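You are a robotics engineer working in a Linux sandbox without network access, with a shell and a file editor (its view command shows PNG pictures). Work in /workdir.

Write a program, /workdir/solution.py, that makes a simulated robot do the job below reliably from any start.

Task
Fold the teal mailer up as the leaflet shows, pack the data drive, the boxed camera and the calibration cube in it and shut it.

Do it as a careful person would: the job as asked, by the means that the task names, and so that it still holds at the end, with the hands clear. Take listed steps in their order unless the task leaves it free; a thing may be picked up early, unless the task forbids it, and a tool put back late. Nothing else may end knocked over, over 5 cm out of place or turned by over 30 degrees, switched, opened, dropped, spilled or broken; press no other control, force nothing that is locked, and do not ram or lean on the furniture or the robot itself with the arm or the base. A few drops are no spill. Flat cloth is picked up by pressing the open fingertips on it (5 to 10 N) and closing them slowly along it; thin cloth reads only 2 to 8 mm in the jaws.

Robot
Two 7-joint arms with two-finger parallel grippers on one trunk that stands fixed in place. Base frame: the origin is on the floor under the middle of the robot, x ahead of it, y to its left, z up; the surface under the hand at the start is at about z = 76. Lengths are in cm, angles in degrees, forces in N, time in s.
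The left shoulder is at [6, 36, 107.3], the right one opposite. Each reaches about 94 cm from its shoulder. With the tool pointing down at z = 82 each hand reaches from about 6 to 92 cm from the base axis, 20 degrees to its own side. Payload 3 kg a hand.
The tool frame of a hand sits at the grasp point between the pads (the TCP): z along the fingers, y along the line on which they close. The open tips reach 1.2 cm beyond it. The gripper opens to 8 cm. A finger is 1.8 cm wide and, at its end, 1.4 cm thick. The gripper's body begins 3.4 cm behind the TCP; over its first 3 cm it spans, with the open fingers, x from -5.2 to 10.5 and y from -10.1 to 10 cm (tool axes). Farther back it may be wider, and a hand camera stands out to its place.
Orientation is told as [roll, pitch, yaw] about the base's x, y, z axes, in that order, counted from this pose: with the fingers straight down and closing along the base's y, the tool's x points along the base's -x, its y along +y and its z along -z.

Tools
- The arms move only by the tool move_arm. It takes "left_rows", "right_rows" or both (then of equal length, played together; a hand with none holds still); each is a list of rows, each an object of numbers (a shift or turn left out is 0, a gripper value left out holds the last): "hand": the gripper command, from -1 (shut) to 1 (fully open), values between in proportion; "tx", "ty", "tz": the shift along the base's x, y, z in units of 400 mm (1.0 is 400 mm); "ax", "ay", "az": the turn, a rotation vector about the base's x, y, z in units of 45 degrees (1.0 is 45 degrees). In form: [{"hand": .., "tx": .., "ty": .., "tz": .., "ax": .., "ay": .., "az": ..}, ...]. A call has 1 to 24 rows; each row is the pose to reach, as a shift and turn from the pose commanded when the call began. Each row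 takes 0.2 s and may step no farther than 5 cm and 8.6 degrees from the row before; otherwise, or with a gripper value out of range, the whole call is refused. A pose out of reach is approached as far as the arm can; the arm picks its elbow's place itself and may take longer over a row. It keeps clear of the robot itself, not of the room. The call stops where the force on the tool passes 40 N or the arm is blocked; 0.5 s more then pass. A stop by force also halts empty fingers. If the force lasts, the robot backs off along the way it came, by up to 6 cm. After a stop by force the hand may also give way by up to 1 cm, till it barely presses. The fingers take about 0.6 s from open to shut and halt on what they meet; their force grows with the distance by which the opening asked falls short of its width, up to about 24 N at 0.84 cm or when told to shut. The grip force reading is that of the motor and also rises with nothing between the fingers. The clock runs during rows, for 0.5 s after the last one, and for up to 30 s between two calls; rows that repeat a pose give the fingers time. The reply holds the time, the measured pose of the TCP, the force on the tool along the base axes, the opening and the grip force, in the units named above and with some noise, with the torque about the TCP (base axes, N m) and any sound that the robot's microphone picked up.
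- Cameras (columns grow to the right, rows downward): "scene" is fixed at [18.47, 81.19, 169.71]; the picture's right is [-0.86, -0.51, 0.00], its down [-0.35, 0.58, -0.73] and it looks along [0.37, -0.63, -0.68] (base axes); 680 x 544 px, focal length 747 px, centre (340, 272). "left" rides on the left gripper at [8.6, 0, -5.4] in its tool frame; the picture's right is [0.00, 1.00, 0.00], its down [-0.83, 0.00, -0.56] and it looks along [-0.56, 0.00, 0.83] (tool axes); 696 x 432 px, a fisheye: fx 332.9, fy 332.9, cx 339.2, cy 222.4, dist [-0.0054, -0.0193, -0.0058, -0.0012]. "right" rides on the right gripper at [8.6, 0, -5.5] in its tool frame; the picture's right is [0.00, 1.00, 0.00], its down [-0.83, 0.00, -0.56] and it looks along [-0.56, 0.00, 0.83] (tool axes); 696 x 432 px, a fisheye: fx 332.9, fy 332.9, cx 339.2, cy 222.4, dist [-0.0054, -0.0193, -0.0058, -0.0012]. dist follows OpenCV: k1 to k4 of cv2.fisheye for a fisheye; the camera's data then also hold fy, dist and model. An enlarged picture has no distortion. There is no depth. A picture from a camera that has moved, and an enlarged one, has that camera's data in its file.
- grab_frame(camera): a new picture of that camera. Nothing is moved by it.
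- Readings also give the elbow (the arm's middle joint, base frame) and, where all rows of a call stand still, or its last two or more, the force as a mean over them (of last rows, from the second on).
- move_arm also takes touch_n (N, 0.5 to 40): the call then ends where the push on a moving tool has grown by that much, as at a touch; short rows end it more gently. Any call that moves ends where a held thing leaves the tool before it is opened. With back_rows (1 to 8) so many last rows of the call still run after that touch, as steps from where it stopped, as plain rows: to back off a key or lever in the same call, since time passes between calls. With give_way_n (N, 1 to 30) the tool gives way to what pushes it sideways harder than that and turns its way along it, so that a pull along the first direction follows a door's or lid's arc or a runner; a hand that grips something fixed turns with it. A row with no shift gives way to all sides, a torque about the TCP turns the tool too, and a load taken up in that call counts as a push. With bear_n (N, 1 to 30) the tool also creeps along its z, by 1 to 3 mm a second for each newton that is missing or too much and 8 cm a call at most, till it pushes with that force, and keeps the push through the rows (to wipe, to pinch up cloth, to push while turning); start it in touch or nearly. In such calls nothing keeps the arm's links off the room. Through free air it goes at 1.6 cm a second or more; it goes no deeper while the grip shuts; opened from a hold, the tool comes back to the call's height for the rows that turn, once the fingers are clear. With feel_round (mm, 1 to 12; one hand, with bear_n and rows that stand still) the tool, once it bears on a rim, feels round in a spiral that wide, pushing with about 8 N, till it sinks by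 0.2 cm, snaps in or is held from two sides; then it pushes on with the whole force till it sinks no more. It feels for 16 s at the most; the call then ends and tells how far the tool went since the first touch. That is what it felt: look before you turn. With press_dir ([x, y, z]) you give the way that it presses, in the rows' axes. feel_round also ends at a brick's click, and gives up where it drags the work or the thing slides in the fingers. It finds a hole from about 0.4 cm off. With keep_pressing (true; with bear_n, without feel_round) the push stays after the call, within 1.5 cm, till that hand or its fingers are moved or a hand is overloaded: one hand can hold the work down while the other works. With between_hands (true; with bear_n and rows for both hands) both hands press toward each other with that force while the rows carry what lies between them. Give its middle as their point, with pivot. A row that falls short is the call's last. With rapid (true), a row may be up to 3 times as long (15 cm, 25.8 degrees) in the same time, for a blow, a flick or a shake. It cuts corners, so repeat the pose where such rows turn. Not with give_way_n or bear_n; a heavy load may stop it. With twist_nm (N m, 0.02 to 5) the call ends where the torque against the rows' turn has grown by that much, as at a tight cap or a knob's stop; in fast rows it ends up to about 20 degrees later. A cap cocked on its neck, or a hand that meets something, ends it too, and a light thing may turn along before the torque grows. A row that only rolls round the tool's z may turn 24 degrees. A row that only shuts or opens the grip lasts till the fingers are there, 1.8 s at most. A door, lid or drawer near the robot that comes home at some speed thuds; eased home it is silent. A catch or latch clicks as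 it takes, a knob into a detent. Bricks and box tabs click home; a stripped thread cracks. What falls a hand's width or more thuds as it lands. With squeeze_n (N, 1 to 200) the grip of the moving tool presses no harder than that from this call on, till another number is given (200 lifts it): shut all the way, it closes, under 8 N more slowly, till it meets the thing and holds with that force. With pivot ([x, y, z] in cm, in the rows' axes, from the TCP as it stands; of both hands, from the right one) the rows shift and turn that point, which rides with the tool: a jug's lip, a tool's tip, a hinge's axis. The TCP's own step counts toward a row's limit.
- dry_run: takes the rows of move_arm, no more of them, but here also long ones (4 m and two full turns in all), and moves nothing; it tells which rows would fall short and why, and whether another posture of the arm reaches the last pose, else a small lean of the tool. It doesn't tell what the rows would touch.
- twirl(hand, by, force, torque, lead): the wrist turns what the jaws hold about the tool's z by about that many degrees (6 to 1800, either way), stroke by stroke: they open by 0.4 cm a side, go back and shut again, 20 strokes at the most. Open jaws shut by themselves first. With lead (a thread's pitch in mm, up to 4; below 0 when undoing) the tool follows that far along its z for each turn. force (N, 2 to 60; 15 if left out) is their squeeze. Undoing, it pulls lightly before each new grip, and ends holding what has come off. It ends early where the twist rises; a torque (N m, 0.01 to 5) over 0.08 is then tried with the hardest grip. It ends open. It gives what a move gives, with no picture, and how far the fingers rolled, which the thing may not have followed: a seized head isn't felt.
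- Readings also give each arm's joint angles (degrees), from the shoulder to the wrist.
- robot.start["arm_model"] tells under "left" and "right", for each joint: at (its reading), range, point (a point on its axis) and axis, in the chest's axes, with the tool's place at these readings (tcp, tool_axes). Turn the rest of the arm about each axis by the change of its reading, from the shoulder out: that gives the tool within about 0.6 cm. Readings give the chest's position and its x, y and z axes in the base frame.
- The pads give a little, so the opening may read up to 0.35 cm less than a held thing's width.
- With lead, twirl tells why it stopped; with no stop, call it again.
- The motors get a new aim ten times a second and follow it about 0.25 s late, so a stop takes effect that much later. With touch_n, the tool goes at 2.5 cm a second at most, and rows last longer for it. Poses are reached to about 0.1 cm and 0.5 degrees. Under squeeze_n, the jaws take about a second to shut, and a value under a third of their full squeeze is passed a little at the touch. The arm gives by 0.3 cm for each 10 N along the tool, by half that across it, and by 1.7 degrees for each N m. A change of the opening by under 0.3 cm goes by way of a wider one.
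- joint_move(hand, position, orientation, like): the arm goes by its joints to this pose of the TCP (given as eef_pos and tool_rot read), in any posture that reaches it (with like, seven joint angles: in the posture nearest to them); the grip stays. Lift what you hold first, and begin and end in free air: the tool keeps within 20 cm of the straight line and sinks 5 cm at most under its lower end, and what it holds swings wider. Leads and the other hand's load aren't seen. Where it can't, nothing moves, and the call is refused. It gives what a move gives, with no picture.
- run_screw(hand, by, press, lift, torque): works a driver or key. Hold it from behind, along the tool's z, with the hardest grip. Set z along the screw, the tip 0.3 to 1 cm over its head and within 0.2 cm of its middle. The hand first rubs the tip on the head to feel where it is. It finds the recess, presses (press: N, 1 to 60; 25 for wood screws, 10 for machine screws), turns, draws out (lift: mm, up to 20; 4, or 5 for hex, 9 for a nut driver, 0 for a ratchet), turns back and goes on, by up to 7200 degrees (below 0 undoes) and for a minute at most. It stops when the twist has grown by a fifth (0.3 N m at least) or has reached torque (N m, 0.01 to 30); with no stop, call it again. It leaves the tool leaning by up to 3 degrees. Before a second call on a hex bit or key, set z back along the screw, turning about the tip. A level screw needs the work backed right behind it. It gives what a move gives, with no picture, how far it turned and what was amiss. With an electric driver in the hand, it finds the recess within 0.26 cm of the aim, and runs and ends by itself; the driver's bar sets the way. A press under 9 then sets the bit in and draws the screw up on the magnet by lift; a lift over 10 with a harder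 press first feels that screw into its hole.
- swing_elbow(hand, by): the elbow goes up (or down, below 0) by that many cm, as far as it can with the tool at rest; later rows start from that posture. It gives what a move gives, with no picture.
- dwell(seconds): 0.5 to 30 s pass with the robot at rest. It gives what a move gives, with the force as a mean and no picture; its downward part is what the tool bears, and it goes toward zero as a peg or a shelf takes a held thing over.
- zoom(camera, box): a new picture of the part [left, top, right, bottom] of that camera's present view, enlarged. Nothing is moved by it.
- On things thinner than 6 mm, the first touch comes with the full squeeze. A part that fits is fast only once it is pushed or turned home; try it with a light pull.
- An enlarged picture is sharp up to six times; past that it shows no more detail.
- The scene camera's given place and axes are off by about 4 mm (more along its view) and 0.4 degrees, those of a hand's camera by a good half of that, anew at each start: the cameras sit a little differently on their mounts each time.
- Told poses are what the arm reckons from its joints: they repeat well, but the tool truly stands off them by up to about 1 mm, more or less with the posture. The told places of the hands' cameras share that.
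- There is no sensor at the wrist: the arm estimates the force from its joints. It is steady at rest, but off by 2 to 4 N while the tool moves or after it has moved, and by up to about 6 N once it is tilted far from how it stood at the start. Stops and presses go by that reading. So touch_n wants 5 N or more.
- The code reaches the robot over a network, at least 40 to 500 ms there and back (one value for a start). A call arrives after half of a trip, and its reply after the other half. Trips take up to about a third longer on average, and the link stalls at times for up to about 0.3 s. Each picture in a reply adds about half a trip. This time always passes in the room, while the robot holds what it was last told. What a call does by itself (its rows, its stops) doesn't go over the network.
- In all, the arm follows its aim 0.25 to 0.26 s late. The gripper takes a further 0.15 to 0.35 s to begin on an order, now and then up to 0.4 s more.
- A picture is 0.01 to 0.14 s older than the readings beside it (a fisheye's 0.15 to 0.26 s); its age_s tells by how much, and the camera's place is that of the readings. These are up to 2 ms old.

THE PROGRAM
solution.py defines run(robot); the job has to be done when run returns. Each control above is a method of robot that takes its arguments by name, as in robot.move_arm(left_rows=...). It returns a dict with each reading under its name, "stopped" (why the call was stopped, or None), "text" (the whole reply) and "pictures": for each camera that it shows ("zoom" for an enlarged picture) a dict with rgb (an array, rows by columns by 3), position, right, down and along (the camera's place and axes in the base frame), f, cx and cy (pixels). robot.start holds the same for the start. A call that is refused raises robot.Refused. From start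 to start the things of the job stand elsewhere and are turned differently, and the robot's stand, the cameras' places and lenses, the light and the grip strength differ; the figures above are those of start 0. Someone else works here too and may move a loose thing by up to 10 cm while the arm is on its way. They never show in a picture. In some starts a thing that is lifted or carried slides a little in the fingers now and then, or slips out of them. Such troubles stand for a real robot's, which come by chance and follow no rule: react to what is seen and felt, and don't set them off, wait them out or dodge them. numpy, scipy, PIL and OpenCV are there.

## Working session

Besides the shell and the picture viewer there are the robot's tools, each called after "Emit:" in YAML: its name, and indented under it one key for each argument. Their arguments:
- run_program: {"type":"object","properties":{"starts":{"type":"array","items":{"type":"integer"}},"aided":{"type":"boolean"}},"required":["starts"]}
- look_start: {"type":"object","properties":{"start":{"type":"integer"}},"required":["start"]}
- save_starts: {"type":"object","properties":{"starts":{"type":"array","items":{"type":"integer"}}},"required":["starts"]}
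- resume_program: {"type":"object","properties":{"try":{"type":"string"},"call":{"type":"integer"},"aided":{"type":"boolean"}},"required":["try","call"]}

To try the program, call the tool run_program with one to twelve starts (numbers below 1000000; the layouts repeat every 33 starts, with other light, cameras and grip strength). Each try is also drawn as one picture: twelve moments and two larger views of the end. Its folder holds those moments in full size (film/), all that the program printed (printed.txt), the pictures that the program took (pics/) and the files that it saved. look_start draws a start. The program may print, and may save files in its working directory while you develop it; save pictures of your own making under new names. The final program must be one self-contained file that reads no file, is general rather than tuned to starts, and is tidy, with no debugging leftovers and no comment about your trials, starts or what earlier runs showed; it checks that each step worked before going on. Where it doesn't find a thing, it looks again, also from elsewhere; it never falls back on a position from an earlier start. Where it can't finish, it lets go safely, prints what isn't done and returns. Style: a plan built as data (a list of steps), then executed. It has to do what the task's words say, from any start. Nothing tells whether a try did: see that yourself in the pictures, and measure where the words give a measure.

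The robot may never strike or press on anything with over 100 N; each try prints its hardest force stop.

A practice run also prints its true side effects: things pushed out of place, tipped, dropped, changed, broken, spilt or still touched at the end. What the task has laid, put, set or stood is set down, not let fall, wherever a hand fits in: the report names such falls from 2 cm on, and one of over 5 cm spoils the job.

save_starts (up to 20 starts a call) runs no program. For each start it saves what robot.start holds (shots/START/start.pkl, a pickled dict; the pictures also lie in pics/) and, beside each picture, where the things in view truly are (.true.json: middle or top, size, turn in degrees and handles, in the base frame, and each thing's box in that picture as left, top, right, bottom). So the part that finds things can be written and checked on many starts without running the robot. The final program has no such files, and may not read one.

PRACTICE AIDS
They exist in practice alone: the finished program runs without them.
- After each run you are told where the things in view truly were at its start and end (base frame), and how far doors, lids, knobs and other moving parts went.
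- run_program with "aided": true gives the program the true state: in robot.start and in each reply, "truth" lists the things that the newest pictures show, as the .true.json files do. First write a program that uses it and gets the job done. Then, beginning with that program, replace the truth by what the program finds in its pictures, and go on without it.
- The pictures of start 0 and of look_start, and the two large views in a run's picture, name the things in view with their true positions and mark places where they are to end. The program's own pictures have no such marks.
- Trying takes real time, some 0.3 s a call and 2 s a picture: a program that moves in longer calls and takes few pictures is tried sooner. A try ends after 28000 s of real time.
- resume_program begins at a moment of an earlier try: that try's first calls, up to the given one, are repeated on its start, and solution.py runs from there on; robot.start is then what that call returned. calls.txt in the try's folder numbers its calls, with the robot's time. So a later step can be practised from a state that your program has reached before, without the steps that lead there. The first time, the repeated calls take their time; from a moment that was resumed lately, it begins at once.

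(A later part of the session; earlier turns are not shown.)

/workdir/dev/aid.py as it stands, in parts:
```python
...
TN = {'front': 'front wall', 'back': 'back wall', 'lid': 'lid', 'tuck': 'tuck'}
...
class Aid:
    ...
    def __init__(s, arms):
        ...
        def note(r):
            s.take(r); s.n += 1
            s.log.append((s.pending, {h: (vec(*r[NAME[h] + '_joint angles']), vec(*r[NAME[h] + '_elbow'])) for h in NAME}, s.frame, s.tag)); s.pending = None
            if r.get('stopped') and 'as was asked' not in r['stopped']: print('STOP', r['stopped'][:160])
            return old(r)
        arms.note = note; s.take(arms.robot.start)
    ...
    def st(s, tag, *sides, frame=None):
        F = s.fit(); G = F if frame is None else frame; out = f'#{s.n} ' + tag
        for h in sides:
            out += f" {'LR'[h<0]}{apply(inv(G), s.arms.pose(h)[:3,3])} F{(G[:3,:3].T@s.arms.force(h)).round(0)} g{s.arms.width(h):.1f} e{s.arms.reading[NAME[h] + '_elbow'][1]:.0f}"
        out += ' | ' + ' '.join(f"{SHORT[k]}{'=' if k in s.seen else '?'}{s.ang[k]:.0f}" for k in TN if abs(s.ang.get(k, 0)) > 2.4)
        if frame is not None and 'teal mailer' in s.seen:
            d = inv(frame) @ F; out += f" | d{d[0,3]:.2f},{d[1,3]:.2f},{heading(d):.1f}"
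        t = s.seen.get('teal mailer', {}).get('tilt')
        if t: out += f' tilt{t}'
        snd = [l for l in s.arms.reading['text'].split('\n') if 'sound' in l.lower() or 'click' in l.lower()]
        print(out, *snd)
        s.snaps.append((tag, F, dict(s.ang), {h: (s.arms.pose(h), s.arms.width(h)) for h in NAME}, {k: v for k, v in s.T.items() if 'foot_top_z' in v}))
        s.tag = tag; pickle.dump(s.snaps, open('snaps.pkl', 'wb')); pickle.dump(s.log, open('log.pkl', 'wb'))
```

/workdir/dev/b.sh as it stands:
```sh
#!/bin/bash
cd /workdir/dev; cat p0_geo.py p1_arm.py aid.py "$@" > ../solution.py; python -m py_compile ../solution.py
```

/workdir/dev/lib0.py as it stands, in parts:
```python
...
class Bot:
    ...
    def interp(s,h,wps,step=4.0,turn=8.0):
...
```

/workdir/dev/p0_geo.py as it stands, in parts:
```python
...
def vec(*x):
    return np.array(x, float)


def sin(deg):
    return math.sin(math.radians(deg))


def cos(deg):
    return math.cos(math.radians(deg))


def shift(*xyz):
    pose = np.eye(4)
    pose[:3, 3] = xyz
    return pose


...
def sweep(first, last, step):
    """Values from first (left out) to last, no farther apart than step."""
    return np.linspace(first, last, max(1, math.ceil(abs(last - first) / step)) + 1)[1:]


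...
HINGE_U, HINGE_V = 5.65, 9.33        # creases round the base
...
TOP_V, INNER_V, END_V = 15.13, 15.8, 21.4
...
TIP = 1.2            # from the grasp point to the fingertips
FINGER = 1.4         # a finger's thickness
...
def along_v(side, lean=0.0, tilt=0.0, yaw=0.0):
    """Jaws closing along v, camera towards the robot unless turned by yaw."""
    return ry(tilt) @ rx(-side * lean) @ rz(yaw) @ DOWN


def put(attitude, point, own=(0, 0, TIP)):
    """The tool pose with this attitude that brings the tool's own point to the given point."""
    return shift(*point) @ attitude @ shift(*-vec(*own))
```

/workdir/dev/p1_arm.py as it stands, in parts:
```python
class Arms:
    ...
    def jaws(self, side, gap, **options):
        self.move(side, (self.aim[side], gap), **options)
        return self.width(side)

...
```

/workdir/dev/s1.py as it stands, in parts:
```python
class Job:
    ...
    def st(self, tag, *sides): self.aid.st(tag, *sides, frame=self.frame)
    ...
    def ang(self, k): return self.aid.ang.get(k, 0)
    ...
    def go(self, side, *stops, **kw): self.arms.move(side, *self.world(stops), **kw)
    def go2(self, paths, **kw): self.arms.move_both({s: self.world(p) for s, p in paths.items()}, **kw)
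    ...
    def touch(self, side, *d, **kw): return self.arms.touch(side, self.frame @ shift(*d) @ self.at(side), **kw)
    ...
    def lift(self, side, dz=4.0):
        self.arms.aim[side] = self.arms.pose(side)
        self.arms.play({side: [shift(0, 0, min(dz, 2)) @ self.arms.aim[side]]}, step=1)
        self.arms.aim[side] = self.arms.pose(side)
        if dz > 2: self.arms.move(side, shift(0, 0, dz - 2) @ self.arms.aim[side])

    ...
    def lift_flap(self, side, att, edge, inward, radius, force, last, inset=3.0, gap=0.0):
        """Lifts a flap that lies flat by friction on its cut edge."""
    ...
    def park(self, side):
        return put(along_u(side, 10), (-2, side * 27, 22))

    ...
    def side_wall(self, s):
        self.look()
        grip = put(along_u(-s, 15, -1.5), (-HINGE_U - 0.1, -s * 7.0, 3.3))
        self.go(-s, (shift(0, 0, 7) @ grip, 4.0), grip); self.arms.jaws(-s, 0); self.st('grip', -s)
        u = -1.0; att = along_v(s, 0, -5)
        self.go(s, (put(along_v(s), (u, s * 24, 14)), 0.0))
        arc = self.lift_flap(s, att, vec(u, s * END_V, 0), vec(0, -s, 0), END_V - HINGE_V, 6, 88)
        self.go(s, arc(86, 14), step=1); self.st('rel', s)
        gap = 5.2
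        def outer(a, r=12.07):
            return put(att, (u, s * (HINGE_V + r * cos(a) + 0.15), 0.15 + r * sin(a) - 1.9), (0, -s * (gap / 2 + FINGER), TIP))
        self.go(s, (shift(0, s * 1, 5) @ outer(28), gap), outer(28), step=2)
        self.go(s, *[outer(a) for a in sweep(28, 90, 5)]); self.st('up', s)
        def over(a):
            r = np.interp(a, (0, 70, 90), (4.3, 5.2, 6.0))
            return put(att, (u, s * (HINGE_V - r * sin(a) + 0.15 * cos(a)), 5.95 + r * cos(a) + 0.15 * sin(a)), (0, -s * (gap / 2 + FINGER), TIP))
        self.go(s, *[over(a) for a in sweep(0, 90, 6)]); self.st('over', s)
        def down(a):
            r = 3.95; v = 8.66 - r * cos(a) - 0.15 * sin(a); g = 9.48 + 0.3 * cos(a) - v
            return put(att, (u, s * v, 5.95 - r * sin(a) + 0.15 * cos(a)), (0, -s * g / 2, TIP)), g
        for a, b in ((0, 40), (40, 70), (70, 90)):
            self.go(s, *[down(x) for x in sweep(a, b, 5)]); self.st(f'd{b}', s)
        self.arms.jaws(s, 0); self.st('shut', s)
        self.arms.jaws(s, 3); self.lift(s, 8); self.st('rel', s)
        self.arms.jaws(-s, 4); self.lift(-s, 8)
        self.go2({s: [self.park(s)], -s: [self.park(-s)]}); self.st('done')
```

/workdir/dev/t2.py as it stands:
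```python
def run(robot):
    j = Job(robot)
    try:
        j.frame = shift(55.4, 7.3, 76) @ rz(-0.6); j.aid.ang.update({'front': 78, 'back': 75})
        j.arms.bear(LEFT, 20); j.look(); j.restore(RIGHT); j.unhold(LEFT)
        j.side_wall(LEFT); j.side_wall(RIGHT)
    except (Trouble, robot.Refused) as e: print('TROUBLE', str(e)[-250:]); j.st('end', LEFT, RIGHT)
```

Emit:
resume_program:
  try: "042_start0"
  call: 103
  aided: true

```text
start 0: the program ran to its end; ended at 392 s after 67 calls; force stops 0; side effects: none; picture: runs/043_start0/film.png
truly, at the start (base frame, cm): teal mailer middle [54.8, 1.2, 76.1], turned -105.0 degrees; data drive middle [54.7, -36.3, 77.3], turned -25.0 degrees; teal mailer inside top [55.1, 1.1, 76.3], turned -105.0 degrees; boxed camera middle [57.4, -29.3, 77.7], turned -18.0 degrees; calibration cube middle [52.2, -42.8, 77.8], turned -9.0 degrees; teal mailer left outer wall middle [58.0, 13.0, 76.1], turned to -0.0 degrees (shut 90.0, open 0.0); teal mailer left back ear middle [65.9, 10.0, 76.1], turned to 0.0 degrees (shut 90.0, open 0.0); teal mailer left wall top middle [58.9, 16.1, 76.1], turned to 0.0 degrees (shut 90.0, open 0.0); teal mailer left inner wall middle [59.7, 19.2, 76.1], turned to 0.0 degrees (shut 90.0, open 0.0); teal mailer left front ear middle [49.7, 14.5, 76.1], turned to -0.0 degrees (shut 90.0, open 0.0); teal mailer back wall middle [63.0, -1.1, 76.1], turned to -0.0 degrees (shut 90.0, open 0.0); teal mailer left lid wing middle [73.9, 6.6, 76.1], turned to 0.0 degrees (shut 90.0, open 0.0); teal mailer front wall middle [46.5, 3.5, 76.1], turned to 0.0 degrees (shut 90.0, open 0.0); teal mailer lid middle [71.1, -3.3, 76.1], turned to -0.0 degrees (shut 90.0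, open 0.0); post tray middle [54.7, -36.3, 76.6], turned -21.0 degrees; teal mailer right back ear middle [59.8, -12.1, 76.1], turned to 0.0 degrees (shut 90.0, open 0.0)
truly, at the end (base frame, cm): teal mailer middle [55.3, 7.1, 76.1], turned -91.0 degrees; data drive middle [54.7, -36.3, 77.3], turned -25.0 degrees; teal mailer inside top [55.7, 7.1, 76.3], turned -91.0 degrees; boxed camera middle [57.4, -29.3, 77.7], turned -18.0 degrees; calibration cube middle [52.2, -42.8, 77.8], turned -9.0 degrees; teal mailer right lid wing middle [62.0, -3.4, 87.5], turned to 1.0 degrees (shut 90.0, open 0.0); teal mailer left lid wing middle [62.5, 17.3, 87.5], turned to 0.1 degrees (shut 90.0, open 0.0); teal mailer left inner wall middle [55.8, 25.6, 77.8], turned to -1.4 degrees (shut 90.0, open 0.0); teal mailer right wall top middle [55.1, -1.9, 82.1], turned to 73.0 degrees (shut 90.0, open 0.0); teal mailer left wall top middle [55.7, 22.5, 77.1], turned to 3.1 degrees (shut 90.0, open 0.0); teal mailer right outer wall middle [55.1, -2.2, 79.1], turned to 89.7 degrees (shut 90.0, open 0.0); teal mailer left outer wall middle [55.7, 19.3, 76.6], turned to 9.1 degrees (shut 90.0, open 0.0); teal mailer left front ear middle [52.3, 16.2, 79.0], turned to 89.4 degrees (shut 90.0, open 0.0); teal mailer right front ear middle [51.9, -1.8, 79.0], turned to 89.5 degrees (shut 90.0, open 0.0); teal mailer right inner wall middle [55.1, -1.5, 79.3], turned to 106.0 degrees (shut 90.0, open 0.0); teal mailer right back ear middle [58.6, -2.0, 79.2], turned to 89.5 degrees (shut 90.0, open 0.0)
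truly, parts that move: teal mailer left outer wall turns from 90 (shut) to 0 (open) degrees: -0 at the start, -0.1 to 9.1 on the way, 9.1 at the end; teal mailer left back ear turns from 90 (shut) to 0 (open) degrees: 0 at the start, -13.2 to 151.2 on the way, 88.1 at the end; teal mailer left wall top turns from 90 (shut) to 0 (open) degrees: 0 at the start, -0.5 to 12.6 on the way, 3.1 at the end; teal mailer left inner wall turns from 90 (shut) to 0 (open) degrees: 0 at the start, -1.5 to 12 on the way, -1.4 at the end; teal mailer left front ear turns from 90 (shut) to 0 (open) degrees: -0 at the start, -1 to 160.2 on the way, 89.4 at the end; teal mailer back wall turns from 90 (shut) to 0 (open) degrees: -0 at the start, -0 to 92.4 on the way, 83 at the end; teal mailer left lid wing turns from 90 (shut) to 0 (open) degrees: 0 at the start, 0 to 0.1 on the way, 0.1 at the end; teal mailer front wall turns from 90 (shut) to 0 (open) degrees: 0 at the start, 0 to 91.4 on the way, 88.4 at the end

#29 d40 L[-1.02  7.58  4.69] F[ 2. -0. -2.] g4.1 e43 | F=88 B=81 Lfe=94 Lbe=88 Lo=9 Lt=3 Rfe=91 Rbe=93 | d0.00,-0.12,-0.0
#30 d70 L[-1.04  8.31  3.45] F[ 1. -1. -1.] g2.5 e44 | F=88 B=81 Lfe=94 Lbe=88 Lo=9 Lt=3 Rfe=91 Rbe=93 | d0.01,-0.14,-0.0
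#31 d90 L[-1.14  8.95  3.17] F[ 0. -2. -1.] g0.9 e45 | F=88 B=81 Lfe=92 Lbe=88 Lo=9 Lt=3 Rfe=91 Rbe=93 | d0.01,-0.14,-0.0
#32 shut L[-1.13  8.94  3.17] F[ 1. -2. -1.] g0.3 e45 | F=88 B=81 Lfe=89 Lbe=88 Lo=9 Lt=3 Rfe=91 Rbe=93 | d0.00,-0.12,-0.0
#35 rel L[-1.12  8.86 11.17] F[ 1.  1. -2.] g3.0 e45 | F=89 B=81 Lfe=89 Lbe=88 Lo=9 Lt=3 Rfe=91 Rbe=93 | d0.01,-0.14,-0.0
#39 done | F?84 B?81 Lfe=89 Lbe=88 Lo=9 Lt=3 Rfe=91 Rbe=93 | d0.03,-0.11,-0.1
#41 grip L[-5.77  7.3   4.51] F[ 3. -0. -2.] g0.3 e54 | F=88 B=80 Lfe=89 Lbe=88 Lo=9 Lt=3 Rfe=91 Rbe=93 | d-0.06,-0.01,-0.4
edge  [-0.5 0.6 0.04] [-0.3 0.9 0.04] [-0.1 0.5 0.14] [0.1 1.6 0.09] [0.3 4.3 0.07]
#51 a20 R[ -1.   -21.66   5.52] F[-0. -4.  0.] g0.0 e-21 L[-5.77  7.4   4.53] F[-0.  2. -1.] g0.3 e54 | F=88 B=80 Lfe=89 Lbe=88 Lo=9 Lt=3 Rfe=91 Rbe=93 Ro=10 Rt=11 Ri=11 | d-0.06,0.12,-0.4
#52 last R[ -1.04 -10.67  13.25] F[-1. -2.  4.] g0.0 e-20 L[-5.77  7.29  4.49] F[ 1. -2. -2.] g0.3 e54 | F=88 B=80 Lfe=89 Lbe=88 Lo=9 Lt=3 Rfe=91 Rbe=93 Ro=78 Rt=14 Ri=11 | d-0.06,0.02,-0.4
#53 rel R[ -1.05 -11.19  15.04] F[-0.  1. -0.] g0.0 e-21 | F=88 B=80 Lfe=89 Lbe=88 Lo=9 Lt=3 Rfe=91 Rbe=93 Ro=35 | d-0.06,0.02,-0.4
#55 up R[ -1.15 -13.51  11.47] F[-2. -1.  0.] g5.2 e-20 | F=89 B=79 Lfe=89 Lbe=88 Lo=9 Lt=3 Rfe=91 Rbe=93 Ro=84 Rt=9 Ri=6 | d-0.11,-0.01,-0.6
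#56 over R[-1.12 -7.35  7.35] F[-2. -2.  4.] g5.2 e-16 | F=88 B=80 Lfe=89 Lbe=88 Lo=9 Lt=3 Rfe=95 Rbe=96 Ro=91 Rt=73 Ri=20 | d-0.03,0.04,-0.0
#57 d40 R[-1.11 -7.58  4.83] F[-1.  1.  4.] g4.2 e-15 | F=88 B=82 Lfe=89 Lbe=88 Lo=9 Lt=3 Rfe=94 Rbe=93 Ro=90 Rt=77 Ri=53 | d-0.03,0.02,-0.1
#58 d70 R[-1.13 -8.35  3.5 ] F[-2. -0.  3.] g2.4 e-15 | F=88 B=83 Lfe=89 Lbe=88 Lo=9 Lt=3 Rfe=90 Rbe=90 Ro=89 Rt=79 Ri=81 | d-0.03,0.02,-0.1
#59 d90 R[-1.09 -8.93  3.45] F[-2.  1.  6.] g1.0 e-15 | F=88 B=83 Lfe=89 Lbe=88 Lo=9 Lt=3 Rfe=90 Rbe=90 Ro=90 Rt=69 Ri=110 | d-0.03,0.07,-0.0
#60 shut R[-1.07 -8.99  3.38] F[-1.  1.  6.] g0.9 e-15 | F=88 B=83 Lfe=89 Lbe=88 Lo=9 Lt=3 Rfe=90 Rbe=90 Ro=90 Rt=73 Ri=107 | d-0.03,0.07,-0.0
#63 rel R[-1.13 -8.99 11.15] F[-1.  0. -1.] g3.0 e-19 | F=88 B=83 Lfe=89 Lbe=88 Lo=9 Lt=3 Rfe=90 Rbe=90 Ro=90 Rt=73 Ri=106 | d-0.06,-0.01,-0.4
#67 done | F?88 B?83 Lfe=89 Lbe=88 Lo=9 Lt=3 Rfe=90 Rbe=90 Ro=90 Rt=73 Ri=106 | d-0.06,0.02,-0.4
```

```bash
cd /workdir/dev; head -14 ../runs/043_start0/printed.txt | cut -c1-230; python - <<'E'
from PIL import Image
im=Image.open('/workdir/runs/043_start0/film.png'); print(im.size)
W,H=im.size
im.crop((0,H-520,W,H)).save('/tmp/a.png')
E
```

```text
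#3 r98 R[-1.04 -1.16 21.15] F[ 2. -0.  0.] g8.0 e-20 | F=78 B=92 Lid=8 Lfe=94 Lbe=88 Rfe=94 Rbe=93 | d-0.00,0.01,-0.0
#7 restored | F=78 B=89 Lfe=94 Lbe=88 Rfe=94 Rbe?93 | d-0.01,-0.00,-0.1
#12 grip R[-5.77 -7.38  4.48] F[-0.  1. -0.] g0.3 e-18 | F=89 B=86 Lfe=94 Lbe=88 Rfe=91 Rbe=93 | d-0.03,-0.12,0.1
edge  [-0.5 -0.4 0.02] [-0.3 0.3 0.04] [-0.1 -0.5 0.11] [0.1 -1.2 0.13] [0.3 1.4 0.07] [0.5 3.9 0.06]
#23 a20 L[-0.98 21.44  5.51] F[ 3.  1. -3.] g0.0 e48 R[-5.76 -7.53  4.5 ] F[-1. -4.  2.] g0.3 e-18 | F=89 B=83 Lfe=94 Lbe=88 Lo=8 Lt=13 Li=12 Rfe=91 Rbe=93 | d0.01,-0.27,-0.0
#24 last L[-0.99 10.5  13.17] F[-1.  1. -3.] g0.0 e44 R[-5.76 -7.38  4.48] F[1. 1. 1.] g0.3 e-18 | F=88 B=83 Lfe=94 Lbe=88 Lo=9 Lt=3 Rfe=91 Rbe=93 | d0.00,-0.12,-0.0
#25 rel L[-0.96 11.08 15.08] F[ 1. -1. -2.] g0.0 e44 | F=89 B=83 Lfe=94 Lbe=88 Lo=9 Lt=3 Rfe=91 Rbe=93 | d0.00,-0.12,-0.0
#27 up L[-1.05 13.4  11.47] F[ 2.  2. -2.] g5.2 e45 | F=88 B=82 Lfe=94 Lbe=88 Lo=9 Lt=3 Rfe=91 Rbe=93 | d0.00,-0.12,-0.0
#28 over L[-1.11  7.26  7.22] F[-0.  1. -2.] g5.2 e42 | F=88 B=81 Lfe=94 Lbe=88 Lo=9 Lt=3 Rfe=91 Rbe=93 | d0.01,-0.14,-0.0
#29 d40 L[-1.02  7.58  4.69] F[ 2. -0. -2.] g4.1 e43 | F=88 B=81 Lfe=94 Lbe=88 Lo=9 Lt=3 Rfe=91 Rbe=93 | d0.00,-0.12,-0.0
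#30 d70 L[-1.04  8.31  3.45] F[ 1. -1. -1.] g2.5 e44 | F=88 B=81 Lfe=94 Lbe=88 Lo=9 Lt=3 Rfe=91 Rbe=93 | d0.01,-0.14,-0.0
#31 d90 L[-1.14  8.95  3.17] F[ 0. -2. -1.] g0.9 e45 | F=88 B=81 Lfe=92 Lbe=88 Lo=9 Lt=3 Rfe=91 Rbe=93 | d0.01,-0.14,-0.0
#32 shut L[-1.13  8.94  3.17] F[ 1. -2. -1.] g0.3 e45 | F=88 B=81 Lfe=89 Lbe=88 Lo=9 Lt=3 Rfe=91 Rbe=93 | d0.00,-0.12,-0.0
#35 rel L[-1.12  8.86 11.17] F[ 1.  1. -2.] g3.0 e45 | F=89 B=81 Lfe=89 Lbe=88 Lo=9 Lt=3 Rfe=91 Rbe=93 | d0.01,-0.14,-0.0
(1280, 1000)
```

View /tmp/a.png

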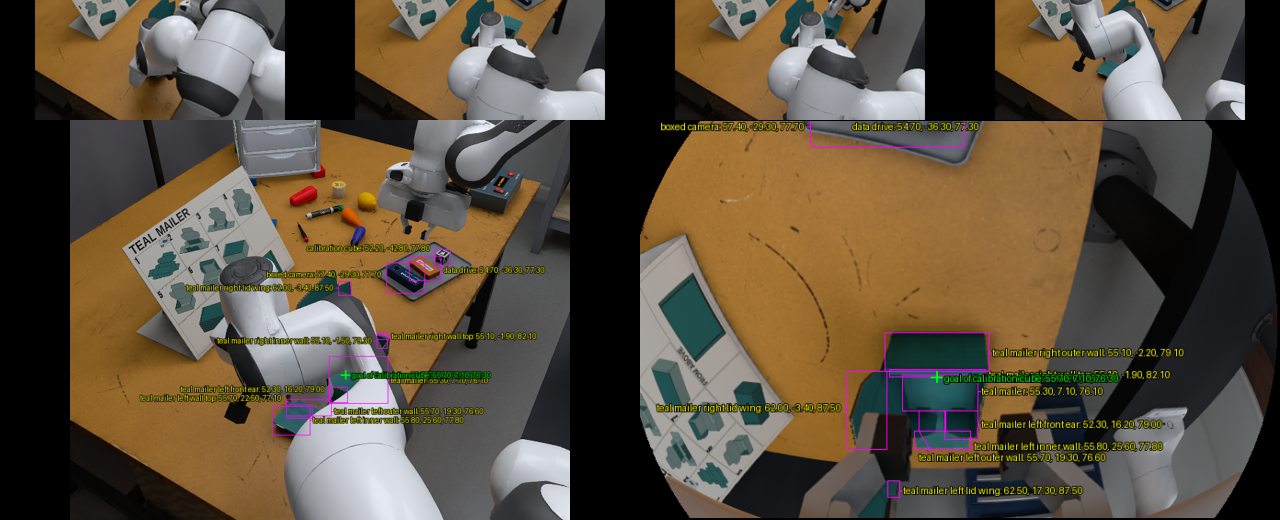

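```bash
cd /workdir/dev; python - <<'E'
s=open('aid.py').read()
s=s.replace("""            return old(r)""","""            for l in r['text'].split('\\n'):
                if any(w in l.lower() for w in ('sound', 'click', 'heard', 'thud', 'left the')): print('  SND', s.n, l[:120])
            return old(r)""").replace("print(out, *snd)","print(out)")
open('aid.py','w').write(s)
s=open('s1.py').read()
old=s[s.index("        arc = self.lift_flap(s, att, vec(u, s * END_V"):s.index("        def over(a):")]
s=s.replace(old,'''        arc = self.lift_flap(s, att, vec(u, s * END_V, 0), vec(0, -s, 0), END_V - HINGE_V, 5.5, 34)
        self.go(s, shift(0, s * 2.0, 0) @ arc(34), step=2); self.st('rel', s)
        gap = 5.2
        def outer(a, r=12.0):
            return put(att, (u, s * (HINGE_V + r * cos(a) + 0.15 * sin(a)), 0.15 + r * sin(a) - np.interp(a, (6, 20, 50), (1.0, 1.4, 1.9))), (0, -s * (gap / 2 + FINGER), TIP))
        self.go(s, (shift(0, s * 1.5, 5) @ outer(6), gap), shift(0, s * 1.5, 0) @ outer(6), outer(6), step=2); self.st('low', s)
        self.go(s, *[outer(a) for a in sweep(6, 30, 4)]); self.st('o30', s)
        self.go(s, *[outer(a) for a in sweep(30, 90, 5)]); self.st('up', s)
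''')
s=s.replace("""        self.arms.jaws(s, 3); self.lift(s, 8); self.st('rel', s)
""","""        self.arms.jaws(s, 3); self.lift(s, 4); self.st('rel', s)
        self.go(s, (put(along_v(s), (0.5, s * 9.0, 7)), 0.0)); self.touch(s, 0, 0, -1.5, force=12); self.st('top', s)
        self.lift(s, 5); self.st('rel', s)
""")
open('s1.py','w').write(s)
E
./b.sh s1.py t2.py
```

```text
(no output)
```

Emit:
resume_program:
  try: "042_start0"
  call: 103
  aided: true

```text
start 0: the program ran to its end; ended at 404 s after 78 calls; force stops 0; side effects: none; picture: runs/044_start0/film.png
truly, at the start (base frame, cm): teal mailer middle [54.8, 1.2, 76.1], turned -105.0 degrees; data drive middle [54.7, -36.3, 77.3], turned -25.0 degrees; teal mailer inside top [55.1, 1.1, 76.3], turned -105.0 degrees; boxed camera middle [57.4, -29.3, 77.7], turned -18.0 degrees; calibration cube middle [52.2, -42.8, 77.8], turned -9.0 degrees; teal mailer left outer wall middle [58.0, 13.0, 76.1], turned to -0.0 degrees (shut 90.0, open 0.0); teal mailer left back ear middle [65.9, 10.0, 76.1], turned to 0.0 degrees (shut 90.0, open 0.0); teal mailer left wall top middle [58.9, 16.1, 76.1], turned to 0.0 degrees (shut 90.0, open 0.0); teal mailer left inner wall middle [59.7, 19.2, 76.1], turned to 0.0 degrees (shut 90.0, open 0.0); teal mailer left front ear middle [49.7, 14.5, 76.1], turned to -0.0 degrees (shut 90.0, open 0.0); teal mailer back wall middle [63.0, -1.1, 76.1], turned to -0.0 degrees (shut 90.0, open 0.0); teal mailer left lid wing middle [73.9, 6.6, 76.1], turned to 0.0 degrees (shut 90.0, open 0.0); teal mailer front wall middle [46.5, 3.5, 76.1], turned to 0.0 degrees (shut 90.0, open 0.0); teal mailer lid middle [71.1, -3.3, 76.1], turned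 to -0.0 degrees (shut 90.0, open 0.0); post tray middle [54.7, -36.3, 76.6], turned -21.0 degrees; teal mailer right back ear middle [59.8, -12.1, 76.1], turned to 0.0 degrees (shut 90.0, open 0.0)
truly, at the end (base frame, cm): teal mailer middle [55.4, 7.4, 76.1], turned -91.0 degrees; data drive middle [54.7, -34.8, 77.3], turned -25.0 degrees; teal mailer inside top [55.8, 7.4, 76.3], turned -91.0 degrees; boxed camera middle [57.4, -27.8, 77.7], turned -18.0 degrees; teal mailer left lid wing middle [62.5, 17.6, 87.5], turned to 0.1 degrees (shut 90.0, open 0.0); teal mailer right lid wing middle [62.0, -3.0, 87.5], turned to 1.0 degrees (shut 90.0, open 0.0); teal mailer left inner wall middle [55.6, 19.1, 82.4], turned to 45.9 degrees (shut 90.0, open 0.0); teal mailer left wall top middle [55.6, 21.3, 80.2], turned to 53.8 degrees (shut 90.0, open 0.0); teal mailer right inner wall middle [55.0, -11.2, 76.6], turned to -1.1 degrees (shut 90.0, open 0.0); teal mailer right wall top middle [55.1, -8.0, 76.5], turned to -1.5 degrees (shut 90.0, open 0.0); teal mailer left outer wall middle [55.6, 19.0, 78.0], turned to 39.2 degrees (shut 90.0, open 0.0); teal mailer left front ear middle [52.1, 16.5, 79.2], turned to 89.0 degrees (shut 90.0, open 0.0); teal mailer right front ear middle [51.7, -1.5, 79.2], turned to 89.6 degrees (shut 90.0, open 0.0); teal mailer left back ear middle [59.1, 16.4, 79.2], turned to 88.3 degrees (shut 90.0, open 0.0); post tray middle [54.7, -34.8, 76.6], turned -21.0 degrees; teal mailer right outer wall middle [55.1, -4.8, 76.3], turned to 3.6 degrees (shut 90.0, open 0.0)
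truly, parts that move: teal mailer left outer wall turns from 90 (shut) to 0 (open) degrees: -0 at the start, -0.2 to 89.8 on the way, 39.2 at the end; teal mailer left back ear turns from 90 (shut) to 0 (open) degrees: 0 at the start, 0 to 91 on the way, 88.3 at the end; teal mailer left wall top turns from 90 (shut) to 0 (open) degrees: 0 at the start, -0.4 to 98.5 on the way, 53.8 at the end; teal mailer left inner wall turns from 90 (shut) to 0 (open) degrees: 0 at the start, -1.4 to 80.7 on the way, 45.9 at the end; teal mailer left front ear turns from 90 (shut) to 0 (open) degrees: -0 at the start, -0 to 93.5 on the way, 89 at the end; teal mailer back wall turns from 90 (shut) to 0 (open) degrees: -0 at the start, -0 to 92.4 on the way, 83.2 at the end; teal mailer left lid wing turns from 90 (shut) to 0 (open) degrees: 0 at the start, 0 to 0.1 on the way, 0.1 at the end; teal mailer front wall turns from 90 (shut) to 0 (open) degrees: 0 at the start, 0 to 88.9 on the way, 83.7 at the end
| F=88 B?86 Lfe=89 Lbe=88 Lo=50 Lt=54 Li=46 Rfe=90 Rbe=93 | d-0.00,-0.07,-0.1
#44 done | F?84 B?86 Lfe=89 Lbe=88 Lo=50 Lt=54 Li=46 Rfe=90 Rbe=93 | d-0.02,-0.04,-0.2
#46 grip L[-5.76  7.34  4.42] F[ 3. -1.  1.] g0.3 e33 | F=88 B=84 Lfe=89 Lbe=88 Lo=35 Lt=59 Li=52 Rfe=90 Rbe=93 | d0.01,0.18,0.1
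edge  [-0.5 0.2 0.09] [-0.3 -0.1 0.13] [-0.1 0.2 0.05] [0.1 0.3 0.07] [0.3 2.1 0.06] [0.5 5.5 0.07]
#57 a20 R[ -0.99 -21.54   5.44] F[ 0. -2.  0.] g0.0 e-21 L[-5.76  7.5   4.44] F[-1.  1. -1.] g0.3 e33 | F=88 B=84 Lfe=89 Lbe=88 Lo=35 Lt=59 Li=52 Rfe=90 Rbe=93 Ro=11 Rt=10 Ri=9 | d0.01,0.33,0.1
#58 last R[ -1.   -20.11   8.02] F[-2. -2.  1.] g0.0 e-22 L[-5.75  7.48  4.44] F[ 0.  1. -2.] g0.3 e33 | F=88 B?84 Lfe=89 Lbe=88 Lo=35 Lt=59 Li=52 Rfe=90 Rbe=93 Ro=22 Rt=13 Ri=12 | d0.01,0.30,0.2
#59 rel R[ -1.08 -21.96   8.06] F[-2.  1.  0.] g0.0 e-23 | F=88 B=84 Lfe=89 Lbe=88 Lo=35 Lt=59 Li=52 Rfe=90 Rbe?93 Ro=4 | d0.04,0.28,-0.1
#60 low R[ -1.   -25.38   2.23] F[-2. -5. 20.] g5.3 e-21 | F=88 B=84 Lfe=89 Lbe=88 Lo=35 Lt=59 Li=52 Rfe?90 Rbe?93 Ro=4 | d0.01,0.23,0.1
#61 o30 R[ -1.14 -23.81   5.72] F[-2.  1.  0.] g5.2 e-22 | F=88 B=83 Lfe=89 Lbe=88 Lo=35 Lt=59 Li=52 Rfe=90 Rbe?93 Ro=4 | d0.04,0.23,-0.1
#62 up R[ -1.21 -13.4   11.44] F[-0. -2.  0.] g5.2 e-20 | F=88 B?83 Lfe=89 Lbe=88 Lo=35 Lt=59 Li=52 Rfe=90 Rbe=93 Ro=4 | d0.01,0.24,0.2
#63 over R[-1.11 -7.2   7.28] F[-1. -1.  1.] g5.2 e-19 | F=88 B=83 Lfe=89 Lbe=88 Lo=35 Lt=59 Li=52 Rfe=90 Rbe=93 Ro=4 | d0.01,0.23,0.1
#64 d40 R[-1.2  -7.59  4.68] F[0. 0. 0.] g4.1 e-19 | F=88 B=83 Lfe=89 Lbe=88 Lo=35 Lt=59 Li=52 Rfe=90 Rbe=93 Ro=4 | d0.04,0.23,-0.1
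#65 d70 R[-1.18 -8.33  3.48] F[-1.  0.  0.] g2.4 e-19 | F=88 B=83 Lfe=89 Lbe=88 Lo=35 Lt=59 Li=52 Rfe=90 Rbe=93 Ro=4 | d0.04,0.23,-0.1
#66 d90 R[-1.16 -8.93  3.19] F[-1.  0. -0.] g1.0 e-19 | F=88 B?83 Lfe=89 Lbe=88 Lo=35 Lt=59 Li=52 Rfe=90 Rbe=93 Ro=4 | d0.04,0.23,-0.1
#67 shut R[-1.16 -8.87  3.21] F[-2.  3.  0.] g0.3 e-19 | F=88 B=83 Lfe=89 Lbe=88 Lo=35 Lt=59 Li=52 Rfe=89 Rbe=93 Ro=4 | d0.01,0.20,0.1
#70 rel R[-1.11 -8.99  7.14] F[-1.  0.  0.] g3.0 e-20 | F=88 B?83 Lfe=89 Lbe=88 Lo=35 Lt=59 Li=52 Rfe=90 Rbe=93 Ro=4 | d0.04,0.23,-0.1
#72 top R[ 0.48 -8.99  6.8 ] F[-1. -0.  0.] g0.0 e-21 | F=88 B?83 Lfe=89 Lbe=88 Lo=35 Lt=59 Li=52 Rfe=90 Rbe=93 Ro=4 | d0.04,0.23,-0.1
#74 rel R[ 0.4  -8.93 11.65] F[-1. -0. -0.] g0.0 e-22 | F=88 B?83 Lfe=89 Lbe=88 Lo=35 Lt=59 Li=52 Rfe=90 Rbe=93 Ro=4 | d0.04,0.26,-0.2
#78 done | F?84 B?83 Lfe=89 Lbe=88 Lo=39 Lt=54 Li=46 Rfe=90 Rbe?93 Ro=4 | d0.06,0.25,-0.1
```

```bash
cd /workdir; cat runs/044_start0/printed.txt | cut -c1-200 | sed -E 's/ (Lfe|Lbe|Rfe|Rbe)[=?](8[5-9]|9[0-6])//g' | head -26
```

```text
#3 r98 R[-0.97 -1.15 21.15] F[2. 0. 0.] g8.0 e-20 | F=78 B=92 Lid=8 | d-0.00,-0.00,-0.0
#7 restored | F=78 B=89 | d-0.01,-0.01,-0.1
#12 grip R[-5.79 -7.36  4.47] F[0. 1. 0.] g0.3 e-18 | F=89 B=86 | d0.00,-0.03,-0.2
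edge  [-0.5 -0.5 0.08] [-0.3 -0.1 0.07] [-0.1 -0.2 0.08] [0.1 -0.9 0.10] [0.3 0.9 0.09] [0.5 2.9 0.10]
#23 a20 L[-0.99 21.49  5.42] F[ 2.  2. -2.] g0.0 e21 R[-5.79 -7.56  4.46] F[-0. -3.  2.] g0.3 e-18 | F=89 B=84 Lo=8 Lt=12 Li=12 | d-0.02,-0.24,-0.3
#24 last L[-0.98 19.99  7.95] F[ 3.  3. -3.] g0.0 e22 R[-5.78 -7.47  4.45] F[-1. -2.  2.] g0.3 e-18 | F=89 B?84 Lo=17 Lt=21 Li=14 | d-0.03,-0.18,-0.3
#25 rel L[-1.04 21.93  7.97] F[ 2. -3. -4.] g0.0 e22 | F=89 B=84 Lt=4 | d-0.03,-0.05,-0.3
#26 low L[-1.09 25.35  1.55] F[ 3.  1. -1.] g5.2 e22 | F=89 B=83 Lt=4 | d-0.03,-0.12,-0.3
#27 o30 L[-1.1  23.9   5.77] F[ 1.  3. -2.] g5.2 e22 | F=89 B=83 Lo=8 Lt=19 Li=12 | d-0.07,-0.17,-0.2
#28 up L[-1.1  13.43 11.45] F[ 3.  1. -1.] g5.2 e23 | F=89 B?83 Lo=56 Lt=56 Li=12 | d-0.03,-0.08,-0.3
#29 over L[-1.11  7.29  7.31] F[ 2. -0. -1.] g5.2 e32 | F=89 B=83 Lo=89 Lt=83 Li=10 | d-0.03,-0.07,-0.3
#30 d40 L[-1.1   7.58  4.78] F[ 2. -1.  2.] g4.1 e32 | F=89 B=85 Lo=89 Lt=95 Li=35 | d-0.07,-0.04,-0.2
#31 d70 L[-1.13  8.24  3.59] F[ 0. -2.  1.] g2.4 e31 | F=89 B=86 Lo=90 Lt=98 Li=59 | d-0.10,-0.04,-0.0
#32 d90 L[-1.11  8.63  3.53] F[  0. -11.   6.] g2.0 e32 | F=89 B=86 Lo=89 Lt=90 Li=73 | d-0.10,0.08,-0.0
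#33 shut L[-1.11  8.65  3.53] F[ -2. -10.   8.] g2.0 e32 | F=89 B=86 Lo=89 Lt=90 Li=74 | d-0.10,0.08,-0.0
#36 rel L[-1.12  8.99  7.15] F[ 2. -1. -2.] g3.0 e32 | F=89 B=86 Lo=79 Lt=62 Li=54 | d-0.00,-0.06,-0.0
#38 top L[0.57 9.   7.34] F[ 0. -1. -0.] g0.0 e33 | F=88 B=86 Lo=58 Lt=60 Li=58 | d-0.00,-0.06,-0.0
#40 rel L[ 0.52  9.06 12.17] F[ 1. -1. -4.] g0.0 e33 | F=88 B?86 Lo=50 Lt=54 Li=46 | d-0.00,-0.07,-0.1
#44 done | F?84 B?86 Lo=50 Lt=54 Li=46 | d-0.02,-0.04,-0.2
#46 grip L[-5.76  7.34  4.42] F[ 3. -1.  1.] g0.3 e33 | F=88 B=84 Lo=35 Lt=59 Li=52 | d0.01,0.18,0.1
edge  [-0.5 0.2 0.09] [-0.3 -0.1 0.13] [-0.1 0.2 0.05] [0.1 0.3 0.07] [0.3 2.1 0.06] [0.5 5.5 0.07]
#57 a20 R[ -0.99 -21.54   5.44] F[ 0. -2.  0.] g0.0 e-21 L[-5.76  7.5   4.44] F[-1.  1. -1.] g0.3 e33 | F=88 B=84 Lo=35 Lt=59 Li=52 Ro=11 Rt=10 Ri=9 | d0.01,0.33,0.1
#58 last R[ -1.   -20.11   8.02] F[-2. -2.  1.] g0.0 e-22 L[-5.75  7.48  4.44] F[ 0.  1. -2.] g0.3 e33 | F=88 B?84 Lo=35 Lt=59 Li=52 Ro=22 Rt=13 Ri=12 | d0.01,0.30,0.2
#59 rel R[ -1.08 -21.96   8.06] F[-2.  1.  0.] g0.0 e-23 | F=88 B=84 Lo=35 Lt=59 Li=52 Ro=4 | d0.04,0.28,-0.1
#60 low R[ -1.   -25.38   2.23] F[-2. -5. 20.] g5.3 e-21 | F=88 B=84 Lo=35 Lt=59 Li=52 Ro=4 | d0.01,0.23,0.1
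#61 o30 R[ -1.14 -23.81   5.72] F[-2.  1.  0.] g5.2 e-22 | F=88 B=83 Lo=35 Lt=59 Li=52 Ro=4 | d0.04,0.23,-0.1
```

```bash
cd /workdir/dev; python - <<'E'
s=open('s1.py').read()
old=s[s.index("        arc = self.lift_flap(s, att, vec(u, s * END_V"):]
s=s.replace(old,'''        arc = self.lift_flap(s, att, vec(u, s * END_V, 0), vec(0, -s, 0), END_V - HINGE_V, 5.5, 46)
        self.go(s, shift(0, s * 4.0, 0) @ arc(46), step=2); self.st('rel', s)
        def outer(a, gap):
            r = 12.0; lag = np.interp(a, (3, 25, 60, 76), (0.5, 0.8, 1.1, 1.9))
            return put(att, (u, s * (HINGE_V + r * cos(a) + 0.15 * sin(a)), 0.15 + r * sin(a) - lag), (0, -s * (gap / 2 + FINGER), TIP))
        self.go(s, shift(0, s * 0.8, 4) @ outer(3, 0), shift(0, s * 0.8, 0) @ outer(3, 0), outer(3, 0), step=2); self.st('low', s)
        self.go(s, *[outer(a, 0) for a in sweep(3, 62, 4)]); self.st('o62', s)
        gap = 5.2
        self.arms.jaws(s, gap); self.st('open', s)
        self.go(s, *[outer(a, gap) for a in sweep(74, 90, 5)]); self.st('up', s)
        def over(a):
            r = np.interp(a, (0, 70, 90), (4.3, 5.2, 6.0))
            return put(att, (u, s * (HINGE_V - r * sin(a) + 0.15 * cos(a)), 5.95 + r * cos(a) + 0.15 * sin(a)), (0, -s * (gap / 2 + FINGER), TIP))
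        self.go(s, *[over(a) for a in sweep(0, 90, 6)]); self.st('over', s)
        def down(a):
            r = np.interp(a, (0, 45, 70, 90), (3.95, 4.3, 3.5, 3.0)); v = 8.66 - r * cos(a) - 0.15 * sin(a); g = 9.48 + 0.3 * cos(a) - v
            return put(att, (u, s * v, 5.95 - r * sin(a) + 0.15 * cos(a)), (0, -s * g / 2, TIP)), g
        for a, b in ((0, 45), (45, 70), (70, 90)):
            self.go(s, *[down(x) for x in sweep(a, b, 5)]); self.st(f'd{b}', s)
        self.arms.jaws(s, 0); self.st('shut', s)
        self.touch(s, 0, 0, -0.8, force=8, step=0.1); self.st('seat', s)
        self.arms.jaws(s, 3); self.lift(s, 5); self.st('rel', s)
        self.go(s, (put(along_v(s), (0.5, s * 9.0, 7)), 0.0)); self.touch(s, 0, 0, -1.5, force=12); self.st('top', s)
        self.lift(s, 5); self.st('rel', s)
        self.arms.jaws(-s, 4); self.lift(-s, 8)
        self.go2({s: [self.park(s)], -s: [self.park(-s)]}); self.st('done')
''')
open('s1.py','w').write(s)
s=open('aid.py').read()
s=s.replace("for k in TN if abs(s.ang.get(k, 0)) > 2.4)","for k in TN if abs(s.ang.get(k, 0)) > 2.4 and not ('ear' in k[0] and 84 < s.ang[k] < 97))")
open('aid.py','w').write(s)
E
./b.sh s1.py t2.py
```

```text
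(no output)
```

Emit:
resume_program:
  try: "042_start0"
  call: 103
  aided: true

```text
start 0: the program ran to its end; ended at 409 s after 81 calls; force stops 0; side effects: none; picture: runs/045_start0/film.png
truly, at the start (base frame, cm): teal mailer middle [54.8, 1.2, 76.1], turned -105.0 degrees; data drive middle [54.7, -36.3, 77.3], turned -25.0 degrees; teal mailer inside top [55.1, 1.1, 76.3], turned -105.0 degrees; boxed camera middle [57.4, -29.3, 77.7], turned -18.0 degrees; calibration cube middle [52.2, -42.8, 77.8], turned -9.0 degrees; teal mailer left outer wall middle [58.0, 13.0, 76.1], turned to -0.0 degrees (shut 90.0, open 0.0); teal mailer left back ear middle [65.9, 10.0, 76.1], turned to 0.0 degrees (shut 90.0, open 0.0); teal mailer left wall top middle [58.9, 16.1, 76.1], turned to 0.0 degrees (shut 90.0, open 0.0); teal mailer left inner wall middle [59.7, 19.2, 76.1], turned to 0.0 degrees (shut 90.0, open 0.0); teal mailer left front ear middle [49.7, 14.5, 76.1], turned to -0.0 degrees (shut 90.0, open 0.0); teal mailer back wall middle [63.0, -1.1, 76.1], turned to -0.0 degrees (shut 90.0, open 0.0); teal mailer left lid wing middle [73.9, 6.6, 76.1], turned to 0.0 degrees (shut 90.0, open 0.0); teal mailer front wall middle [46.5, 3.5, 76.1], turned to 0.0 degrees (shut 90.0, open 0.0); teal mailer lid middle [71.1, -3.3, 76.1], turned to -0.0 degrees (shut 90.0, open 0.0); post tray middle [54.7, -36.3, 76.6], turned -21.0 degrees; teal mailer right back ear middle [59.8, -12.1, 76.1], turned to 0.0 degrees (shut 90.0, open 0.0)
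truly, at the end (base frame, cm): teal mailer middle [56.3, 9.6, 76.1], turned -99.0 degrees; data drive middle [54.7, -36.3, 77.3], turned -25.0 degrees; teal mailer inside top [56.7, 9.5, 76.3], turned -99.0 degrees; boxed camera middle [57.4, -29.3, 77.7], turned -18.0 degrees; calibration cube middle [52.2, -42.8, 77.8], turned -9.0 degrees; teal mailer left lid wing middle [64.3, 18.8, 87.5], turned to 0.1 degrees (shut 90.0, open 0.0); teal mailer left wall top middle [58.4, 22.3, 81.0], turned to 52.1 degrees (shut 90.0, open 0.0); teal mailer right lid wing middle [60.9, -1.6, 87.5], turned to 1.0 degrees (shut 90.0, open 0.0); teal mailer left inner wall middle [57.9, 19.5, 81.9], turned to 64.5 degrees (shut 90.0, open 0.0); teal mailer left front ear middle [54.3, 19.2, 79.2], turned to 86.7 degrees (shut 90.0, open 0.0); teal mailer left outer wall middle [58.1, 20.6, 78.4], turned to 51.4 degrees (shut 90.0, open 0.0); teal mailer right inner wall middle [53.3, -8.8, 76.3], turned to -1.0 degrees (shut 90.0, open 0.0); teal mailer right wall top middle [53.8, -5.7, 76.3], turned to -1.3 degrees (shut 90.0, open 0.0); teal mailer left back ear middle [61.1, 18.0, 79.1], turned to 87.7 degrees (shut 90.0, open 0.0); teal mailer tuck flap middle [63.0, 8.5, 95.4], turned to 0.8 degrees (shut 90.0, open 0.0); post tray middle [54.7, -36.3, 76.6], turned -21.0 degrees
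truly, parts that move: teal mailer left outer wall turns from 90 (shut) to 0 (open) degrees: -0 at the start, -0.1 to 90.5 on the way, 51.4 at the end; teal mailer left back ear turns from 90 (shut) to 0 (open) degrees: 0 at the start, 0 to 91 on the way, 87.7 at the end; teal mailer left wall top turns from 90 (shut) to 0 (open) degrees: 0 at the start, -0.5 to 98.4 on the way, 52.1 at the end; teal mailer left inner wall turns from 90 (shut) to 0 (open) degrees: 0 at the start, -1.1 to 109.4 on the way, 64.5 at the end; teal mailer left front ear turns from 90 (shut) to 0 (open) degrees: -0 at the start, -0 to 93.5 on the way, 86.7 at the end; teal mailer back wall turns from 90 (shut) to 0 (open) degrees: -0 at the start, -0 to 92.4 on the way, 86 at the end; teal mailer left lid wing turns from 90 (shut) to 0 (open) degrees: 0 at the start, 0 to 0.1 on the way, 0.1 at the end; teal mailer front wall turns from 90 (shut) to 0 (open) degrees: 0 at the start, 0 to 88.6 on the way, 83.8 at the end
| d0.07,0.09,-0.2
#35 seat L[-1.04  8.84  4.12] F[ 3. -2. -2.] g1.6 e45 | F=88 B=86 Lo=89 Lt=79 Li=89 | d0.10,0.09,-0.0
#38 rel L[-1.08  8.96  9.05] F[ 1.  0. -3.] g3.0 e45 | F=88 B?86 Lo=90 Lt=69 Li=109 | d0.06,0.06,-0.3
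#40 top L[0.46 8.87 7.55] F[ 0. -1.  1.] g0.0 e46 | F=88 B=86 Lo=90 Lt=70 Li=109 | d0.02,0.06,-0.2
#42 rel L[ 0.48  9.04 12.47] F[ 1.  0. -3.] g0.0 e46 | F=88 B?86 Lo=90 Lt=70 Li=109 | d0.06,0.06,-0.3
#46 done | F?88 B?86 Lo=90 Lt=70 Li=109 | d0.05,0.06,-0.2
#48 grip L[-5.82  7.27  4.4 ] F[ 1. -2. -2.] g0.3 e55 | F=88 B=86 Lo=88 Lt=65 Li=97 | d-0.06,0.20,0.2
edge  [-0.5 -0.3 0.09] [-0.3 -0.1 0.08] [-0.1 0.4 0.09] [0.1 0.5 0.08] [0.3 3.5 0.10]
#58 a20 R[ -0.98 -21.61   5.44] F[-0. -4. -0.] g0.0 e-21 L[-5.81  7.33  4.4 ] F[0. 1. 0.] g0.3 e55 | F=88 B=86 Lo=88 Lt=67 Li=95 Ro=11 Rt=10 Ri=9 | d-0.04,0.25,-0.1
#59 last R[ -1.02 -18.5    9.9 ] F[-2. -1. -0.] g0.0 e-22 L[-5.8   7.29  4.37] F[ 1. -2. -2.] g0.3 e55 | F=88 B?86 Lo=88 Lt=67 Li=95 | d-0.09,0.16,-0.1
#60 rel R[ -1.05 -22.46   9.84] F[-2.  1.  1.] g0.0 e-23 | F=88 B=86 Lo=88 Lt=68 Li=95 | d-0.04,0.20,-0.0
#61 low R[ -1.12 -22.77   1.42] F[-0. -0.  0.] g0.0 e-20 | F=88 B=86 Lo=88 Lt=68 Li=95 | d-0.09,0.20,-0.0
#62 o62 R[ -1.12 -16.47  10.73] F[-2. -1. -1.] g0.0 e-21 | F=88 B?86 Lo=88 Lt=68 Li=95 | d-0.06,0.20,0.2
#63 open R[ -1.13 -16.49  10.71] F[-2. -1. -1.] g5.2 e-21 | F=88 B?86 Lo=88 Lt=68 Li=95 | d-0.09,0.19,-0.0
#64 up R[ -1.16 -13.48  11.42] F[-2. -2.  1.] g5.2 e-20 | F=88 B?86 Lo=88 Lt=68 Li=95 | d-0.09,0.19,-0.0
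#65 over R[-1.2  -7.36  7.29] F[-2. -0.  1.] g5.2 e-16 | F=88 B=86 Lo=88 Lt=68 Li=94 | d-0.06,0.20,-0.2
#66 d45 R[-1.17 -7.64  4.17] F[-1.  0.  0.] g4.1 e-15 | F=88 B=86 Lo=88 Lt=68 Li=94 | d-0.09,0.20,-0.0
#67 d70 R[-1.11 -8.47  3.89] F[-1.  0. -0.] g2.3 e-15 | F=88 B?86 Lo=88 Lt=68 Li=94 | d-0.03,0.19,-0.0
#68 d90 R[-1.15 -8.92  4.11] F[-1. -0. -0.] g1.0 e-16 | F=88 B?86 Lo=88 Lt=68 Li=94 | d-0.06,0.20,0.2
#69 shut R[-1.11 -8.94  4.1 ] F[-2.  2. -0.] g0.3 e-16 | F=88 B?86 Lo=88 Lt=68 Li=94 | d-0.09,0.13,0.0
#70 seat R[-1.13 -8.9   4.08] F[-1.  1.  1.] g0.3 e-15 | F=88 B?86 Lo=88 Lt=68 Li=94 | d-0.09,0.09,-0.0
#73 rel R[-1.16 -8.95  9.05] F[-1. -0. -0.] g3.0 e-18 | F=88 B?86 Lo=88 Lt=69 Li=94 | d-0.09,0.16,-0.1
#75 top R[ 0.58 -8.98  6.73] F[-1. -0.  1.] g0.0 e-17 | F=88 B=86 Lo=88 Lt=69 Li=94 | d-0.08,0.15,-0.1
#77 rel R[ 0.55 -9.06 11.71] F[-2. -1. -0.] g0.0 e-19 | F=88 B?86 Lo=88 Lt=69 Li=94 | d-0.09,0.16,-0.1
#81 done | F?84 B?86 Lo=51 Lt=52 Li=64 | d0.85,2.32,-8.1
```

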